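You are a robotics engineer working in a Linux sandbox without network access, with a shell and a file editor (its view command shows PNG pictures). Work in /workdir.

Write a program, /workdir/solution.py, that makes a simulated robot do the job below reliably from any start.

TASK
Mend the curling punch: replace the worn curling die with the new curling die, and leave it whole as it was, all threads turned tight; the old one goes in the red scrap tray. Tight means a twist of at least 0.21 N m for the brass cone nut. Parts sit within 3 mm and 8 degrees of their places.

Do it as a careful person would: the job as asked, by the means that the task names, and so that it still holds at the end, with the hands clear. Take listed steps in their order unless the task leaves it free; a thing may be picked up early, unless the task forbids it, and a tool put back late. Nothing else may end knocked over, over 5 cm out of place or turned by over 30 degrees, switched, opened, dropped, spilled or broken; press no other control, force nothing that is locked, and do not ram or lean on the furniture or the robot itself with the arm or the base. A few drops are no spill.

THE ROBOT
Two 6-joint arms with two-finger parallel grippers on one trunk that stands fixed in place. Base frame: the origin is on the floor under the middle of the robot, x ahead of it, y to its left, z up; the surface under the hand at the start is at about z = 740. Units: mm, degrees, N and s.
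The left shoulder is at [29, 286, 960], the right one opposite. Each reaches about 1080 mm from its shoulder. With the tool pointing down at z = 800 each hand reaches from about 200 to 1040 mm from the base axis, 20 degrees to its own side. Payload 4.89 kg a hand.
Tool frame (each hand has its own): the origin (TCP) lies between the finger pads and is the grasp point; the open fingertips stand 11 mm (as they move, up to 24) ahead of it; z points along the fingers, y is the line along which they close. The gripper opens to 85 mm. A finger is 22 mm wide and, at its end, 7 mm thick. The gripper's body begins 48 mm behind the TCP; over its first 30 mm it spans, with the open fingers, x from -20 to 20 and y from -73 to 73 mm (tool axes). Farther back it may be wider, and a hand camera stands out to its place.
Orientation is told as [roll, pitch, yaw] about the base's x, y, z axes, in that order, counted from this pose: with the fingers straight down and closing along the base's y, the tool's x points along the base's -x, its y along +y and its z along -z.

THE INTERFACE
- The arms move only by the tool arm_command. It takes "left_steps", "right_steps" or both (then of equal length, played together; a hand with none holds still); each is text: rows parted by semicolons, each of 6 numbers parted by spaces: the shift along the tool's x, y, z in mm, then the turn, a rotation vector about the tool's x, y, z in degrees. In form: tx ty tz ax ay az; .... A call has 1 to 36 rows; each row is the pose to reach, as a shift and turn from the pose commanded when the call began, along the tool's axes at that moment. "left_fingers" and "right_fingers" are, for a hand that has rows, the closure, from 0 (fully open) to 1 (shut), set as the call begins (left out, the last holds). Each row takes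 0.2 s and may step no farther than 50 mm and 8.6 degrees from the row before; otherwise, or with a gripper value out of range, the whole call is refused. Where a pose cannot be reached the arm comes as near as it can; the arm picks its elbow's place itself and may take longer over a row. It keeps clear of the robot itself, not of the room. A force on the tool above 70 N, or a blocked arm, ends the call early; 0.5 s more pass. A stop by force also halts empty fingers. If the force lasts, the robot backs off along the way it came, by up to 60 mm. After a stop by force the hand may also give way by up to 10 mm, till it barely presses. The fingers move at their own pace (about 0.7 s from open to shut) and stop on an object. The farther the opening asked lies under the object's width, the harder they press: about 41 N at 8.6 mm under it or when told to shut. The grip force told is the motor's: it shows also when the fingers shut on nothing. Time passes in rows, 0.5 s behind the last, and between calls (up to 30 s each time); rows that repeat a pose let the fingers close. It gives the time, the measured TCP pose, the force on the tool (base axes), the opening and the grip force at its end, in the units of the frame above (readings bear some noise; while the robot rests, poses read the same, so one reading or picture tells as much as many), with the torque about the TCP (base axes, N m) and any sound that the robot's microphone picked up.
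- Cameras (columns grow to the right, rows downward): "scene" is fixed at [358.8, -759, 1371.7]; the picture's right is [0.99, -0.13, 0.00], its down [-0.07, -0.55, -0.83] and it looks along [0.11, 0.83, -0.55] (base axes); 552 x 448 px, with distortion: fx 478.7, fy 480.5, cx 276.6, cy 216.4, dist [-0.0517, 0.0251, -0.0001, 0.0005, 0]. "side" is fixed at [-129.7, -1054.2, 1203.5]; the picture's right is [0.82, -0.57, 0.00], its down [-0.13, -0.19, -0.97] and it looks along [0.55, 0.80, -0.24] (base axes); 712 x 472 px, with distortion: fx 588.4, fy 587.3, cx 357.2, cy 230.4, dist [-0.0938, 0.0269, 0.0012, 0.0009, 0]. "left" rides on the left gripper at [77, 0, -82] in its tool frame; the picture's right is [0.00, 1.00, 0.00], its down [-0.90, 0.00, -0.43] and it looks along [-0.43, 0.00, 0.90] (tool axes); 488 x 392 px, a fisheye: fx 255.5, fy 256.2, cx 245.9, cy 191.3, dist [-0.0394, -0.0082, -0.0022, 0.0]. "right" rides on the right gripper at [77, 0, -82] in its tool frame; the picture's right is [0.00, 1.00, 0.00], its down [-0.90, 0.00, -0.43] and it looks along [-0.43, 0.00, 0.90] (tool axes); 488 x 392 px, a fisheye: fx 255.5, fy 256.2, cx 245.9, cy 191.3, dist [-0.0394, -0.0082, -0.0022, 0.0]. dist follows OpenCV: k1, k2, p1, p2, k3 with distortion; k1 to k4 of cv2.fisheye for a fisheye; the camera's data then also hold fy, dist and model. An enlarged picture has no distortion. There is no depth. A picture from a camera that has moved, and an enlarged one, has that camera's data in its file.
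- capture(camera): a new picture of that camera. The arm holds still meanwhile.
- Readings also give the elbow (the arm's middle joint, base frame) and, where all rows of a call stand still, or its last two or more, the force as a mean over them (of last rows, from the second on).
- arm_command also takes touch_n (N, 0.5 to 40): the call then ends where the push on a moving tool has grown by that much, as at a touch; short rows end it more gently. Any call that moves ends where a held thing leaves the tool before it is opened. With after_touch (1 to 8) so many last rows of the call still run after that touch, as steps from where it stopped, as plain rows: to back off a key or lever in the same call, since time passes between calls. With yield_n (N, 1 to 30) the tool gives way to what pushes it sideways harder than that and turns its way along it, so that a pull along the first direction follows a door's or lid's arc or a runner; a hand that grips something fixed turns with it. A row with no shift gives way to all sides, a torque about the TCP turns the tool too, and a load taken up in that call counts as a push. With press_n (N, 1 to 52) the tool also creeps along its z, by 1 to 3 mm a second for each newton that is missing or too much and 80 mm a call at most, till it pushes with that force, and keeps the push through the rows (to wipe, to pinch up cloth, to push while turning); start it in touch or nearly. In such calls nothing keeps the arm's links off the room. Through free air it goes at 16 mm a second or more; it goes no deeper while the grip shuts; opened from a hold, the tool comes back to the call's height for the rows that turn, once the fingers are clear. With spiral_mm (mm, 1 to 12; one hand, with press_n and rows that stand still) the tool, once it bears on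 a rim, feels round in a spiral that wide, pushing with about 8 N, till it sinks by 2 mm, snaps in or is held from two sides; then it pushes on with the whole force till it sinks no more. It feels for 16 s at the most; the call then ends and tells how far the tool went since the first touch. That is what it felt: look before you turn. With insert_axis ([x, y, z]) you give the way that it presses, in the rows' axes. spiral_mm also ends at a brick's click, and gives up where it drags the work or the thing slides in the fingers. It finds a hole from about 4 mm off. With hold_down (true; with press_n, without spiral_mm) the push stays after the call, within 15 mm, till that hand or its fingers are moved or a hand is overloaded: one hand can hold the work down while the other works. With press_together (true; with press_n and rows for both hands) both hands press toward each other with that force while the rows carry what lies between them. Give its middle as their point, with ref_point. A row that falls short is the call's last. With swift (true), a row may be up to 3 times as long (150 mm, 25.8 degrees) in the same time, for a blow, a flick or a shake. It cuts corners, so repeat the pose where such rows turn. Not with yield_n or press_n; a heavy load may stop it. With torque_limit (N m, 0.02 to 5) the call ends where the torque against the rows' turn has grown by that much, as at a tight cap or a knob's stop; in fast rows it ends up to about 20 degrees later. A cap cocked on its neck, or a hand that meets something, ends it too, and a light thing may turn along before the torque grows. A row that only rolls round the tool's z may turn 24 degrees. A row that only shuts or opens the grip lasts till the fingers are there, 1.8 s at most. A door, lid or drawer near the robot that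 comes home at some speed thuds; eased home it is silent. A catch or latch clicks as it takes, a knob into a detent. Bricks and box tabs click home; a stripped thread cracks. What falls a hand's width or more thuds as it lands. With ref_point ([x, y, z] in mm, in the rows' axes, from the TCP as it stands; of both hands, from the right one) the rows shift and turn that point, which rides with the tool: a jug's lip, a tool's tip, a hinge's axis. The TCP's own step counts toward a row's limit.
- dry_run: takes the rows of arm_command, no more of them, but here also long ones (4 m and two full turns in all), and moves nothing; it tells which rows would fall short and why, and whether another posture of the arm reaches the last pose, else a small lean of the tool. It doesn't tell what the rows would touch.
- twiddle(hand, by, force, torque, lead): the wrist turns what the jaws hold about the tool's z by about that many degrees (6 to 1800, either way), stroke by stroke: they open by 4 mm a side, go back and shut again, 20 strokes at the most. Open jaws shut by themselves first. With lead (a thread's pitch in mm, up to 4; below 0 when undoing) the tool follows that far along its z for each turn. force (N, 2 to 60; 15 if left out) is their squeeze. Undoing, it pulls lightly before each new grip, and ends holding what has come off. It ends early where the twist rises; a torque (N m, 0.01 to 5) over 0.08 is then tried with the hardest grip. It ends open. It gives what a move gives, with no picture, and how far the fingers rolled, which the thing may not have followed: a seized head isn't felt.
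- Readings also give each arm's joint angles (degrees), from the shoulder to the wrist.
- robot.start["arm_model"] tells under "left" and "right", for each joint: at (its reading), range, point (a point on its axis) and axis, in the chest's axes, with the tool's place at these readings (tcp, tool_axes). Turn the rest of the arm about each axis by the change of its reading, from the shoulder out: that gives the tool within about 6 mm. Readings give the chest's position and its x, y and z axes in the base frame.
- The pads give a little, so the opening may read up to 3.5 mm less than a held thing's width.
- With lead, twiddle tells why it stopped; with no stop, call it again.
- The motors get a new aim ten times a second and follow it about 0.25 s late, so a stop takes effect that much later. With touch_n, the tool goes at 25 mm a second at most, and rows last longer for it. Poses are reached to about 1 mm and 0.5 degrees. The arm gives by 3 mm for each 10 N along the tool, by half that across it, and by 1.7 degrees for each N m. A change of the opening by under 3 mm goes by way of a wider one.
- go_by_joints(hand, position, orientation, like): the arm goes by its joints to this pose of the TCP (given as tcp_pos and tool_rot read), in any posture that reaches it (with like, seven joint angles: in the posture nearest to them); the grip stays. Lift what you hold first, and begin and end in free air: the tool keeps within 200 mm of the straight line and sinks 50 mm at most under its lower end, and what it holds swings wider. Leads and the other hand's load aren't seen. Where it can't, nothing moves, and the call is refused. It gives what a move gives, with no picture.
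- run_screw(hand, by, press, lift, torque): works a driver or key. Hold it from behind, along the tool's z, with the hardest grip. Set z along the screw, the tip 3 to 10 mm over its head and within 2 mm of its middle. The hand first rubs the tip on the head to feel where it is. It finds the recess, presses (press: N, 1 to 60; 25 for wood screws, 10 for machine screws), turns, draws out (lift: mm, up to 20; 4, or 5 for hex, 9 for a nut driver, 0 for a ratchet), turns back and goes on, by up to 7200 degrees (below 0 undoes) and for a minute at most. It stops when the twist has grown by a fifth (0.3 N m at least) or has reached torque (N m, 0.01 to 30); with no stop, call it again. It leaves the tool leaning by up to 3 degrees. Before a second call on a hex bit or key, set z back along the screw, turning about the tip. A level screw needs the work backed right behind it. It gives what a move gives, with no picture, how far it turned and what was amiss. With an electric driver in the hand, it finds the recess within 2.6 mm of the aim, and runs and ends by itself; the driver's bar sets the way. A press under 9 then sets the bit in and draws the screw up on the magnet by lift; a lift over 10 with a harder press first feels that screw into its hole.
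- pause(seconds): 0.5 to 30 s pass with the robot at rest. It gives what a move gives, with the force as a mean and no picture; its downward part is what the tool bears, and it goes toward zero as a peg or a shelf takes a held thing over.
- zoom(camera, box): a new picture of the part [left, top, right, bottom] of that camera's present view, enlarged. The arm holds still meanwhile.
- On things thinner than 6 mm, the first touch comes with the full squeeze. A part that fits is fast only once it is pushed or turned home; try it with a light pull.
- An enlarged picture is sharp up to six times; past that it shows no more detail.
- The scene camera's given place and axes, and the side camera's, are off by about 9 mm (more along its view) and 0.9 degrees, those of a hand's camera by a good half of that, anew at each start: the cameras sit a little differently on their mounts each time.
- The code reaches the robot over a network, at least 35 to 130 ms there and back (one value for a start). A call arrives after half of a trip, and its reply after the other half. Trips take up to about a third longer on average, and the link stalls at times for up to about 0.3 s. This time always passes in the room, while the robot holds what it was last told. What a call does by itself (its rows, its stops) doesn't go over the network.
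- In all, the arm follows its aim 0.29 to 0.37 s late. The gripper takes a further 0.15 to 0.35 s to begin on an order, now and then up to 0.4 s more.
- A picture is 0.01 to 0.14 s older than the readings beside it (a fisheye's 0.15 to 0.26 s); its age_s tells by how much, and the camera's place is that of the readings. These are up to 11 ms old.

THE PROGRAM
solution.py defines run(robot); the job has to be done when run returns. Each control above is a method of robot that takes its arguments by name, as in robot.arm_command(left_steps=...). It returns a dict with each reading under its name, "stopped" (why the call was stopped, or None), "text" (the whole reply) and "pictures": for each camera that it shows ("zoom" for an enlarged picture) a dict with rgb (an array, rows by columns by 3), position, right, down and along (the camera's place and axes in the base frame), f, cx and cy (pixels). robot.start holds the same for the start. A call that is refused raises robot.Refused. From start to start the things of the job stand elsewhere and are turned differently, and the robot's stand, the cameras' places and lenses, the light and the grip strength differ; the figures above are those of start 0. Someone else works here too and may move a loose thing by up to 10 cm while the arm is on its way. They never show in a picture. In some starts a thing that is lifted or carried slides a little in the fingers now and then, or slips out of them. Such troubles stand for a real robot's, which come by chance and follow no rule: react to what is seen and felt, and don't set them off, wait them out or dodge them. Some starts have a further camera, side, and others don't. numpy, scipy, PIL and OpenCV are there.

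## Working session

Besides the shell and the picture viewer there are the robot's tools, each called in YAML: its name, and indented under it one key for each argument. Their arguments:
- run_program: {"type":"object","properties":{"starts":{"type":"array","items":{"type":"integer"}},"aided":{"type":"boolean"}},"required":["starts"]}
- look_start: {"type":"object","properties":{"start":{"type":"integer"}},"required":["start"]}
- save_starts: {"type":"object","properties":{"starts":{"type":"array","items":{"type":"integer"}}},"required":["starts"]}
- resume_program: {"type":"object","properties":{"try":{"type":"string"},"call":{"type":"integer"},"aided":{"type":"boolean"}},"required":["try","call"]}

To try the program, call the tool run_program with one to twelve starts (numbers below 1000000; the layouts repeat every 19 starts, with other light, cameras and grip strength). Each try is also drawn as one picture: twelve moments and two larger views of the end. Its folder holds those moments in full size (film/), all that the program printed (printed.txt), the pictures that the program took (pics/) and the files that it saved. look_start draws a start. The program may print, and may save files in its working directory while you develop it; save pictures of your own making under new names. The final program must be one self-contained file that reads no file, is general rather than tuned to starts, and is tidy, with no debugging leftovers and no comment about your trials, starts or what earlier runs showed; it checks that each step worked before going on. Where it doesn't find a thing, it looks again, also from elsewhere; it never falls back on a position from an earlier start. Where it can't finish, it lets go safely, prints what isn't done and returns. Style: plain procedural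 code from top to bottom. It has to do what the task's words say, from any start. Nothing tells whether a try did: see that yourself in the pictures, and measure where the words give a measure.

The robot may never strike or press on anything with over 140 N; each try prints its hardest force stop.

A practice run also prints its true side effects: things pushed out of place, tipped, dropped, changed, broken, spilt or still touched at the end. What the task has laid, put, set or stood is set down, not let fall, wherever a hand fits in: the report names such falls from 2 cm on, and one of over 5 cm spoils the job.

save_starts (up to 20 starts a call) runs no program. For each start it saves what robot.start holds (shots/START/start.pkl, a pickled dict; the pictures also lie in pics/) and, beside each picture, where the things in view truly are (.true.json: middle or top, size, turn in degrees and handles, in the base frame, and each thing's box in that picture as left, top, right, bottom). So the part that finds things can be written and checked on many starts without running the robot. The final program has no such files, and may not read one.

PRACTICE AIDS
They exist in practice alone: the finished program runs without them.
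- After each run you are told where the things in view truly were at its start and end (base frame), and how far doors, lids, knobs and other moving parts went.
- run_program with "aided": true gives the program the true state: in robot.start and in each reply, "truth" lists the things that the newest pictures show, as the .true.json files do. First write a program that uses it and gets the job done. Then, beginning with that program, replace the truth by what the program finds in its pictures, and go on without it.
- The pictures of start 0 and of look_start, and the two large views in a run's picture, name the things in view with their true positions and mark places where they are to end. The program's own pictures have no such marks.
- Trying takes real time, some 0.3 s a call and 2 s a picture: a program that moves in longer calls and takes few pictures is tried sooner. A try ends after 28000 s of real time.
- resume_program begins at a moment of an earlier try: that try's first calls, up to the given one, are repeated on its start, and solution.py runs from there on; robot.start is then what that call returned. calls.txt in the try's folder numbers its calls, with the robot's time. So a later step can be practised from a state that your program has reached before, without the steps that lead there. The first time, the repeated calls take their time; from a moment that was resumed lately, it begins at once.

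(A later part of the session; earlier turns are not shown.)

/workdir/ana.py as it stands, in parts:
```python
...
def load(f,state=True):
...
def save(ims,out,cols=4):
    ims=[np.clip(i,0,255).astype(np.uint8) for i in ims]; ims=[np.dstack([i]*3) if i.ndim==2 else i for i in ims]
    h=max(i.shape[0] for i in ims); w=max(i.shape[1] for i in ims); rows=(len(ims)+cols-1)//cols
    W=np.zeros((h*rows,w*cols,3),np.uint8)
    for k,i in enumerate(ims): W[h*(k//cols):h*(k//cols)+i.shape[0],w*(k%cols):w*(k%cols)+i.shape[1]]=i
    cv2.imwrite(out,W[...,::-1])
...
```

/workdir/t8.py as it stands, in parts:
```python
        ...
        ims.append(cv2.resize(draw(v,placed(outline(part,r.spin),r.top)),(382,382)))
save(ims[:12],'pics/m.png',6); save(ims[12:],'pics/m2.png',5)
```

```bash
cd /workdir; grep -v '^#[0-9]* move' runs/013_start0/log.txt | sed -n '1,140p' | cut -c1-260
```

```text
   >> punch_guesses [[484.0, -88.0, 740.0], [644.0, 272.0, 740.0], [524.0, 172.0, 740.0], [460.0, -132.0, 740.0]] 
#6 capture wide_view<find_punch new c 467 134 748 y66 t0 | nylon 485 -90 835 y-90 t0 | brass 485 -90 861 y-90 t0 | worn  485 -90 810 y-90 t0 | red s 397 -187 751 y-59 t0
   >> punch_guesses [[486.0, -94.0, 740.0]] 
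#9 zoom close_view<measure_stud<find_punch new c 467 134 748 y66 t0 | nylon 485 -90 835 y-90 t0 | brass 485 -90 861 y-90 t0 | worn  485 -90 810 y-90 t0 | red s 397 -187 751 y-59 t0
#12 zoom close_view<measure_stud<find_punch new c 467 134 748 y66 t0 | nylon 485 -90 835 y-90 t0 | brass 485 -90 861 y-90 t0 | worn  485 -90 810 y-90 t0 | red s 397 -187 751 y-59 t0
#15 zoom close_view<measure_stud<find_punch new c 467 134 748 y66 t0 | nylon 485 -90 835 y-90 t0 | brass 485 -90 861 y-90 t0 | worn  485 -90 810 y-90 t0 | red s 397 -187 751 y-59 t0
#18 zoom close_view<measure_stud<find_punch new c 467 134 748 y66 t0 | nylon 485 -90 835 y-90 t0 | brass 485 -90 861 y-90 t0 | worn  485 -90 810 y-90 t0 | red s 397 -187 751 y-59 t0
#21 zoom close_view<measure_stud<find_punch new c 467 134 748 y66 t0 | nylon 485 -90 835 y-90 t0 | brass 485 -90 861 y-90 t0 | worn  485 -90 810 y-90 t0 | red s 397 -187 751 y-59 t0
#25 zoom close_view<measure_stud<find_punch new c 467 134 748 y66 t0 | nylon 485 -90 835 y-90 t0 | brass 485 -90 861 y-90 t0 | worn  485 -90 810 y-90 t0 | red s 397 -187 751 y-59 t0
#28 zoom close_view<measure_stud<find_punch new c 467 134 748 y66 t0 | nylon 485 -90 835 y-90 t0 | brass 485 -90 861 y-90 t0 | worn  485 -90 810 y-90 t0 | red s 397 -187 751 y-59 t0
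   >> measure_stud True [[484.99, -89.76, 869.01], [4.03, -1.64, 2.59, -0.4, -0.06, -0.22]]
#31 capture wide_view<lookouts<survey<take_nut_off new c 467 134 748 y66 t0 | nylon 485 -90 835 y-90 t0 | brass 485 -90 861 y-90 t0 | worn  485 -90 810 y-90 t0 | red s 397 -187 751 y-59 t0
   >> find_tray place=[396.99, -189.76, 751.51] yaw=30 
#33 set_opening<grip_nut<unscrew_nut<take_nut_off t=54.8 p=[483.5, -88.8, 911.8] r=[0.0, -0.1, -0.2] F=[0.1, 0.4, -0.6] T=[-0.01, -0.02, 0.0] w=42.1 g=0.0 
#34 roll<grip_nut<unscrew_nut<take_nut_off t=57.1 p=[484.9, -90.8, 912.6] r=[-0.1, -0.2, -126.9] F=[-0.3, 0.8, -0.1] T=[0.02, 0.0, 0.06] w=42.1 g=0.1 
#36 set_opening<grip_nut<unscrew_nut<take_nut_off t=61.7 p=[484.7, -90.4, 880.7] r=[-0.1, -0.2, -126.8] F=[-1.5, 2.6, 0.0] T=[-0.05, -0.03, 0.1] w=30.8 g=41.0 
#37 roll<unscrew_nut<take_nut_off t=65.8 p=[484.4, -89.7, 881.8] r=[-0.1, -0.2, 172.9] F=[0.1, -1.6, 0.1] T=[0.0, -0.02, -0.04] w=30.8 g=40.2 
#38 nut_holds<unscrew_nut<take_nut_off t=67.8 p=[484.4, -89.8, 881.8] r=[-0.1, -0.3, 173.0] F=[-2.8, 0.3, -4.2] T=[0.04, -0.01, 0.06] w=30.8 g=41.6 
#39 nut_holds<unscrew_nut<take_nut_off t=69.1 p=[484.4, -89.8, 881.8] r=[-0.2, -0.3, 173.0] F=[-4.3, -1.1, 3.1] T=[0.07, 0.03, -0.01] w=30.8 g=40.5 
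   >> nut_holds True 
#40 set_opening<grip_nut<unscrew_nut<take_nut_off t=71.0 p=[484.4, -89.8, 881.8] r=[-0.1, -0.2, 173.0] F=[0.1, 0.2, -1.4] T=[0.01, -0.02, 0.03] w=41.6 g=0.1 
#41 roll<grip_nut<unscrew_nut<take_nut_off t=74.6 p=[484.9, -90.0, 880.7] r=[0.3, 0.0, -126.9] F=[0.2, -0.8, 0.9] T=[0.0, -0.01, -0.01] w=41.6 g=0.1 
#43 set_opening<grip_nut<unscrew_nut<take_nut_off t=78.1 p=[485.0, -89.9, 881.9] r=[0.2, -0.1, -126.8] F=[2.1, 0.2, 0.2] T=[-0.13, -0.19, 0.03] w=31.0 g=40.6 
#44 roll<unscrew_nut<take_nut_off t=82.1 p=[484.7, -90.0, 882.9] r=[0.3, -0.1, 173.0] F=[-0.4, -0.6, 0.1] T=[-0.01, 0.02, -0.04] w=31.0 g=41.3 
#45 nut_holds<unscrew_nut<take_nut_off t=84.2 p=[484.7, -90.0, 882.9] r=[0.2, -0.2, 173.0] F=[-1.1, 3.5, -6.8] T=[0.04, 0.02, 0.01] w=31.0 g=41.1 
#46 nut_holds<unscrew_nut<take_nut_off t=85.5 p=[484.7, -90.0, 882.9] r=[0.2, -0.2, 173.0] F=[-0.7, -0.6, 2.8] T=[0.0, 0.05, -0.01] w=31.0 g=40.9 
   >> nut_holds True 
#47 set_opening<grip_nut<unscrew_nut<take_nut_off t=86.9 p=[484.7, -89.6, 881.8] r=[-0.3, -0.2, 173.0] F=[-0.1, -0.4, 0.9] T=[0.02, 0.0, -0.02] w=41.6 g=0.0 
#48 roll<grip_nut<unscrew_nut<take_nut_off t=90.6 p=[484.9, -90.8, 881.2] r=[0.1, 0.0, -126.9] F=[1.2, 0.0, -1.7] T=[0.0, -0.01, 0.03] w=41.6 g=0.1 
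#50 set_opening<grip_nut<unscrew_nut<take_nut_off t=93.1 p=[484.6, -90.4, 882.3] r=[0.0, 0.0, -126.8] F=[-0.9, 1.1, 0.3] T=[0.06, 0.03, -0.01] w=31.0 g=40.6 
#51 roll<unscrew_nut<take_nut_off t=97.2 p=[484.5, -89.6, 883.3] r=[0.0, -0.2, 173.2] F=[-2.5, 1.3, 1.0] T=[-0.01, -0.03, -0.05] w=31.0 g=40.6 
#52 nut_holds<unscrew_nut<take_nut_off t=99.2 p=[484.5, -89.6, 883.3] r=[0.0, -0.3, 173.2] F=[-2.1, 0.7, -4.2] T=[0.06, 0.02, -0.02] w=31.0 g=41.1 
#53 nut_holds<unscrew_nut<take_nut_off t=100.5 p=[484.5, -89.6, 883.3] r=[-0.1, -0.2, 173.1] F=[-0.5, 0.3, -0.9] T=[0.08, 0.01, 0.02] w=31.0 g=40.9 
   >> nut_holds True 
#54 set_opening<grip_nut<unscrew_nut<take_nut_off t=102.0 p=[484.4, -89.6, 883.3] r=[-0.1, 0.0, 173.0] F=[0.1, -0.5, 0.1] T=[0.0, 0.06, 0.02] w=41.9 g=0.0 
#55 roll<grip_nut<unscrew_nut<take_nut_off t=105.6 p=[484.8, -89.7, 883.2] r=[0.0, -0.2, -126.8] F=[0.2, -0.6, 0.7] T=[0.01, 0.01, -0.01] w=41.9 g=0.0 
#57 set_opening<grip_nut<unscrew_nut<take_nut_off t=108.4 p=[485.7, -89.1, 883.6] r=[0.0, -0.2, -127.2] F=[-0.5, -0.9, 0.2] T=[-0.03, 0.0, -0.03] w=30.3 g=40.6 
#58 roll<unscrew_nut<take_nut_off t=112.5 p=[485.5, -89.9, 884.5] r=[0.1, 0.0, 173.2] F=[3.6, -0.1, -0.1] T=[0.0, -0.03, -0.02] w=30.3 g=41.0 
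#59 nut_holds<unscrew_nut<take_nut_off t=114.5 p=[485.5, -89.8, 884.5] r=[0.2, 0.0, 173.3] F=[5.2, 0.6, -7.7] T=[-0.04, -0.06, -0.06] w=30.3 g=41.1 
#60 nut_holds<unscrew_nut<take_nut_off t=115.8 p=[485.5, -89.8, 884.5] r=[0.2, 0.0, 173.3] F=[3.9, 2.6, 0.0] T=[-0.08, -0.01, -0.06] w=30.3 g=40.7 
   >> nut_holds True 
#61 set_opening<grip_nut<unscrew_nut<take_nut_off t=117.8 p=[485.5, -89.8, 884.5] r=[0.3, 0.0, 173.4] F=[-0.3, 0.0, -0.8] T=[0.0, 0.0, -0.01] w=41.4 g=0.0 
#62 roll<grip_nut<unscrew_nut<take_nut_off t=121.5 p=[485.1, -90.1, 884.0] r=[0.1, -0.1, -127.1] F=[0.0, -0.1, -0.2] T=[0.02, -0.01, -0.03] w=41.4 g=0.0 
#64 set_opening<grip_nut<unscrew_nut<take_nut_off t=125.3 p=[484.9, -90.0, 884.1] r=[0.1, 0.0, -127.0] F=[0.8, -0.1, 0.2] T=[0.03, 0.0, -0.01] w=30.5 g=40.6 
#65 roll<unscrew_nut<take_nut_off t=129.4 p=[484.8, -89.9, 885.2] r=[0.0, -0.1, 173.1] F=[-0.1, -1.2, -0.7] T=[-0.02, -0.02, -0.06] w=30.5 g=40.8 
#66 nut_holds<unscrew_nut<take_nut_off t=131.4 p=[484.8, -89.9, 885.2] r=[0.0, -0.1, 173.1] F=[0.4, 0.0, -7.1] T=[0.01, 0.0, -0.04] w=30.5 g=40.8 
#67 nut_holds<unscrew_nut<take_nut_off t=132.7 p=[484.8, -89.9, 885.2] r=[0.0, -0.1, 173.1] F=[-0.8, 0.1, 1.9] T=[0.01, 0.04, -0.02] w=30.5 g=41.0 
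   >> nut_holds True 
#68 set_opening<grip_nut<unscrew_nut<take_nut_off t=134.8 p=[484.8, -89.8, 884.2] r=[0.0, 0.0, 173.1] F=[-0.7, -0.8, -0.6] T=[0.06, 0.0, 0.03] w=41.6 g=0.0 
#69 roll<grip_nut<unscrew_nut<take_nut_off t=138.5 p=[485.8, -89.9, 884.2] r=[0.1, 0.1, -127.1] F=[-0.2, 0.8, -0.2] T=[0.0, 0.03, 0.0] w=41.6 g=0.1 
#71 set_opening<grip_nut<unscrew_nut<take_nut_off t=141.7 p=[485.0, -90.0, 884.5] r=[0.1, 0.1, -127.0] F=[2.0, -0.1, 0.3] T=[0.0, -0.01, 0.01] w=30.5 g=41.0 
#72 roll<unscrew_nut<take_nut_off t=145.8 p=[484.9, -89.9, 885.5] r=[0.1, 0.1, 172.9] F=[0.1, 0.3, -2.6] T=[-0.01, 0.01, -0.01] w=30.5 g=40.9 
#73 nut_holds<unscrew_nut<take_nut_off t=147.8 p=[484.9, -89.9, 885.5] r=[0.1, 0.1, 172.8] F=[0.1, 0.7, -9.7] T=[0.01, -0.01, -0.01] w=30.5 g=41.5 
#74 nut_holds<unscrew_nut<take_nut_off t=149.1 p=[485.0, -89.9, 885.5] r=[0.1, 0.0, 172.8] F=[-4.8, -0.3, -0.2] T=[-0.02, 0.03, -0.06] w=30.5 g=40.4 
   >> nut_holds True 
#75 set_opening<grip_nut<unscrew_nut<take_nut_off t=151.4 p=[484.9, -89.8, 885.5] r=[0.1, 0.1, 172.8] F=[0.1, -0.4, -0.2] T=[0.0, 0.01, 0.0] w=41.9 g=0.1 
#76 roll<grip_nut<unscrew_nut<take_nut_off t=155.2 p=[484.5, -89.9, 885.0] r=[-0.1, 0.0, -127.0] F=[-0.8, 0.9, 0.3] T=[0.02, -0.02, -0.03] w=41.9 g=0.0 
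#78 set_opening<grip_nut<unscrew_nut<take_nut_off t=158.4 p=[484.8, -90.2, 885.2] r=[-0.1, 0.0, -126.9] F=[-0.2, -0.2, -0.1] T=[0.0, -0.01, -0.03] w=30.2 g=41.0 
#79 roll<unscrew_nut<take_nut_off t=162.5 p=[484.8, -89.7, 886.0] r=[-0.1, 0.0, 173.2] F=[-0.4, -3.9, -0.3] T=[0.04, 0.01, -0.02] w=30.2 g=40.9 
#80 nut_holds<unscrew_nut<take_nut_off t=164.5 p=[484.8, -89.7, 886.0] r=[-0.2, 0.0, 173.0] F=[-2.4, 0.5, -8.4] T=[0.02, -0.04, 0.02] w=30.2 g=40.1 
#81 nut_holds<unscrew_nut<take_nut_off t=165.8 p=[484.8, -89.7, 886.0] r=[-0.2, 0.0, 173.0] F=[-1.5, -0.4, -0.5] T=[0.03, 0.03, 0.01] w=30.2 g=40.9 
   >> nut_holds True 
#82 set_opening<grip_nut<unscrew_nut<take_nut_off t=167.2 p=[484.8, -89.7, 886.0] r=[-0.2, 0.0, 173.0] F=[0.0, 0.1, -0.5] T=[-0.01, 0.01, -0.01] w=41.6 g=0.0 
#83 roll<grip_nut<unscrew_nut<take_nut_off t=170.9 p=[484.8, -90.7, 886.5] r=[-0.2, -0.1, -126.8] F=[1.0, 0.2, 0.4] T=[0.0, -0.04, 0.01] w=41.6 g=0.0 
#85 set_opening<grip_nut<unscrew_nut<take_nut_off t=173.7 p=[484.7, -90.3, 886.6] r=[-0.2, -0.1, -126.9] F=[-0.3, 0.4, 0.6] T=[0.03, 0.01, 0.0] w=30.7 g=40.7 
#86 roll<unscrew_nut<take_nut_off t=177.8 p=[484.9, -89.8, 886.8] r=[0.1, -0.1, 173.0] F=[-1.2, -0.1, 0.1] T=[-0.03, 0.01, 0.0] w=30.7 g=40.7 
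#87 nut_holds<unscrew_nut<take_nut_off t=179.8 p=[485.1, -89.1, 889.7] r=[0.1, -0.2, 172.9] F=[-0.8, -1.0, -1.4] T=[-0.02, 0.0, 0.0] w=30.7 g=40.1 
#88 nut_holds<unscrew_nut<take_nut_off t=181.1 p=[484.8, -89.4, 887.5] r=[0.1, -0.2, 172.9] F=[-0.2, -1.7, -0.2] T=[-0.02, 0.01, 0.01] w=30.7 g=40.8 
   >> nut_holds False 
   >> bare_spots brass cone nut [[484.99, 26.24, 740.51], [424.99, 26.24, 740.51], [544.99, 26.24, 740.51], [552.99, -205.76, 740.51]] 
   >> clear_yaw [-45.00, 0.00] 
#92 set_opening<release<carry<take_nut_off t=193.6 p=[485.4, -6.0, 912.6] r=[0.1, 0.0, 16.8] F=[0.1, 0.4, 0.1] T=[0.02, 0.03, -0.01] w=50.0 g=0.0 
#95 capture wide_view<lookouts<part_places<pick new c 467 134 748 y66 t0 | nylon 485 -90 835 y-90 t0 | brass 462 29 749 y49 t180 | worn  485 -90 810 y-90 t0 | red s 397 -187 751 y-59 t0
   >> part_guesses brass cone nut [[456.99, 22.24, 758.51]] 
   >> clear_yaw [60.00, 0.00] 
#98 zoom close_view<look_at<pick<carry new c 467 134 748 y66 t0 | nylon 485 -90 835 y-90 t0 | brass 462 29 749 y49 t180 | worn  485 -90 810 y-90 t0 | red s 397 -187 751 y-59 t0
   >> fit_upright brass cone nut top=[462.14, 29.25, 758.51] spin=0.00 match=0.70 
#101 zoom close_view<look_at<pick<carry new c 467 134 748 y66 t0 | nylon 485 -90 835 y-90 t0 | brass 462 29 749 y49 t180 | worn  485 -90 810 y-90 t0 | red s 397 -187 751 y-59 t0
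   >> fit_upright brass cone nut top=[462.22, 29.34, 758.51] spin=0.00 match=0.71 
#104 set_opening<grip<pick<carry t=212.2 p=[462.0, 29.7, 767.5] r=[-0.2, 0.1, 60.1] F=[0.2, -0.4, -0.2] T=[0.0, -0.01, -0.01] w=30.2 g=40.8 
   >> bare_spots brass cone nut [[552.99, -205.76, 740.51], [572.99, 18.24, 740.51], [364.99, -13.76, 740.51], [612.99, -149.76, 740.51]] 
   >> clear_yaw [0.00, 0.00] 
#108 capture wide_view<put_on_bench<carry<take_nut_off new c 467 134 748 y66 t0 | nylon 485 -90 835 y-90 t0 | brass 552 -207 890 y-12 t179 | worn  485 -90 810 y-90 t0 | red s 397 -187 751 y-59 t0
#109 zoom close_view<look_in_hand<put_on_bench<carry new c 467 134 748 y66 t0 | nylon 485 -90 835 y-90 t0 | brass 552 -207 890 y-12 t179 | worn  485 -90 810 y-90 t0 | red s 397 -187 751 y-59 t0
   >> fit_held brass cone nut top=[-0.65, 0.0, 13.17] axes=[2.12, 0.18] spin=0.00 match=0.64 
#113 set_opening<release<set_down<put_on_bench t=228.2 p=[552.3, -205.4, 770.4] r=[0.2, 2.3, 0.0] F=[0.2, 0.9, 0.7] T=[0.0, 0.03, -0.02] w=49.6 g=0.0 
#116 zoom close_view<look_at<put_on_bench<carry 
   >> fit_upright brass cone nut top=[550.26, -205.47, 758.51] spin=0.00 match=0.72 
#120 capture wide_view<lookouts<survey<take_cone_off 
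   >> find_tray place=[394.99, -189.76, 751.51] yaw=30 
#123 zoom close_view<look_at<pick<carry 
   >> fit_upright pilot cone top=[485.08, -89.61, 852.51] spin=0.00 match=0.82 
#126 set_opening<grip<pick<carry t=250.9 p=[485.7, -90.2, 845.5] r=[0.0, 0.1, 0.0] F=[0.4, -0.5, 0.0] T=[0.02, 0.0, 0.0] w=44.1 g=40.1 
   >> bare_spots pilot cone [[484.99, 26.24, 740.51], [424.99, 26.24, 740.51], [544.99, 26.24, 740.51], [372.99, -5.76, 740.51]] 
   >> clear_yaw [-45.00, 0.00] 
#130 capture wide_view<put_on_bench<carry<take_cone_off 
#131 zoom close_view<look_in_hand<put_on_bench<carry 
   >> fit_held pilot cone top=[-0.09, 0.0, -6.7] axes=[0.55, 0.13] spin=0.00 match=0.68 
#135 set_opening<release<set_down<put_on_bench t=267.2 p=[485.5, 26.2, 767.7] r=[0.3, 0.4, -45.0] F=[-0.4, 0.2, -0.1] T=[0.01, -0.02, -0.02] w=61.8 g=0.0 
#138 zoom close_view<look_at<put_on_bench<carry 
   >> fit_upright pilot cone top=[485.02, 26.9, 774.51] spin=0.00 match=0.88 
#142 capture wide_view<lookouts<survey<scrap_worn_die 
   >> find_tray place=[394.99, -189.76, 751.51] yaw=30 
#145 zoom close_view<look_at<scrap_worn_die 
   >> fit_upright worn die top=[484.96, -89.81, 818.51] spin=59.71 match=0.78 
#148 zoom close_view<look_at<pick<carry 
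   >> fit_upright worn die top=[484.82, -89.88, 818.51] spin=59.82 match=0.77 
#151 set_opening<grip<pick<carry t=293.9 p=[486.4, -89.9, 825.9] r=[-0.2, -0.1, 0.2] F=[0.3, 0.4, 0.4] T=[0.08, 0.0, -0.02] w=58.0 g=40.4 
#153 set_opening<release<carry<scrap_worn_die t=300.0 p=[484.7, -90.3, 886.8] r=[-0.2, 0.1, -0.1] F=[0.0, -0.4, -0.5] T=[0.0, -0.01, -0.02] w=76.3 g=0.1 
#156 capture wide_view<lookouts<part_places<pick 
   >> part_guesses worn die [] 
#159 capture wide_view<lookouts<part_places<pick 
   >> part_guesses worn die [] 
#162 capture wide_view<lookouts<part_places<pick 
   >> part_guesses worn die [[382.99, -239.76, 756.51], [472.99, -147.76, 756.51], [508.99, -143.76, 756.51], [444.99, -201.76, 756.51]] 
   >> clear_yaw [0.00, 18.59] 
#165 zoom close_view<look_at<pick<carry 
   >> fit_upright worn die top=[387.77, -224.25, 760.51] spin=57.92 match=0.00 
   >> clear_yaw [-0.00, 20.00] 
#168 zoom close_view<look_at<pick<carry 
   >> fit_upright worn die top=[460.03, -151.16, 756.51] spin=19.85 match=0.00 
   >> clear_yaw [0.00, 20.00] 
#171 zoom close_view<look_at<pick<carry 
   >> fit_upright worn die top=[506.84, -151.7, 756.51] spin=28.48 match=0.00 
   >> clear_yaw [0.00, 18.59] 
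#174 zoom close_view<look_at<pick<carry 
   >> fit_upright worn die top=[428.37, -194.03, 760.51] spin=4.15 match=0.00 
#177 capture wide_view<lookouts<part_places<pick 
   >> part_guesses worn die [[508.99, -35.76, 756.51], [478.99, -29.76, 756.51]] 
   >> clear_yaw [-0.00, 20.00] 
#180 zoom close_view<look_at<pick<carry 
   >> fit_upright worn die top=[495.16, -28.77, 756.51] spin=46.59 match=0.00 
   >> clear_yaw [0.00, 19.00] 
#183 zoom close_view<look_at<pick<carry 
   >> fit_upright worn die top=[494.49, -28.7, 756.51] spin=24.62 match=0.00 
#186 capture wide_view<lookouts<part_places<pick 
   >> part_guesses worn die [[534.99, -121.76, 756.51], [536.99, -61.76, 756.51]] 
   >> clear_yaw [0.00, 18.59] 
#189 zoom close_view<look_at<pick<carry 
   >> fit_upright worn die top=[549.46, -106.01, 756.51] spin=4.01 match=0.00 
```

```bash
cd /workdir; grep -E '^#(89|9[0-2]|15[1-4]) ' runs/013_start0/log.txt | cut -c1-420; cat > show.py <<'E'
from ana import *
d=sys.argv[1]; ims=[]
fs=[f'{d}/v{int(n):03d}.pkl' for n in sys.argv[3:]] if len(sys.argv)>3 else sorted(glob.glob(d+'/v*.pkl'))
cols=int(sys.argv[2]); w=min(488,1950//cols)
for f in fs:
    x=pickle.load(open(f,'rb')); i=np.array(x['pic']['rgb']); i=cv2.resize(i,(w,w*i.shape[0]//i.shape[1]),interpolation=cv2.INTER_AREA)
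    cv2.putText(i,f[-7:-4]+' '+' '.join(x['who'][1:3])[:26],(3,12),0,0.4,(255,255,0),1); ims.append(i)
save(ims,'pics/m.png',cols)
E
python3 show.py runs/013_start0 4 95 98 101 109 116 156 159 162; cat runs/013_start0/printed.txt | head
```

```text
#89 move<unscrew_nut<take_nut_off t=184.5 p=[484.6, -90.3, 912.9] r=[0.0, -0.1, 172.9] F=[-0.4, -0.9, -0.3] T=[-0.02, 0.01, 0.01] w=30.7 g=41.1 
#90 move<travel<put_on_bench<carry t=189.8 p=[485.4, -5.9, 912.6] r=[0.1, 0.0, 16.8] F=[0.7, 0.3, 0.7] T=[0.01, -0.01, 0.02] w=0.1 g=28.7 heard: thud stopped in row 20 (right hand): the held thing left the tool; the commanded pose is now the measured one
#92 set_opening<release<carry<take_nut_off t=193.6 p=[485.4, -6.0, 912.6] r=[0.1, 0.0, 16.8] F=[0.1, 0.4, 0.1] T=[0.02, 0.03, -0.01] w=50.0 g=0.0 
#151 set_opening<grip<pick<carry t=293.9 p=[486.4, -89.9, 825.9] r=[-0.2, -0.1, 0.2] F=[0.3, 0.4, 0.4] T=[0.08, 0.0, -0.02] w=58.0 g=40.4 
#152 move<lift<pick<carry t=298.0 p=[484.5, -89.7, 886.7] r=[-0.2, 0.3, -0.1] F=[-0.6, -0.2, 0.2] T=[0.13, 0.04, 0.03] w=7.9 g=40.6 stopped in row 17 (right hand): the force on the tool changed by as much as was asked; the commanded pose now lies on the row's line, as far along as the tool got
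#153 set_opening<release<carry<scrap_worn_die t=300.0 p=[484.7, -90.3, 886.8] r=[-0.2, 0.1, -0.1] F=[0.0, -0.4, -0.5] T=[0.0, -0.01, -0.02] w=76.3 g=0.1 
#154 move<travel<lookouts<part_places t=302.7 p=[483.1, -91.2, 1131.2] r=[0.0, -0.3, -0.1] F=[-0.4, -0.1, 0.7] T=[0.02, -0.01, -0.01] w=76.3 g=0.0 
Stopped: the worn die was not found or could not be gripped. Not done: scrap_worn_die, fit_new_die, fit_cone, fit_nut, survey.
robot time 352.1 real 375
```

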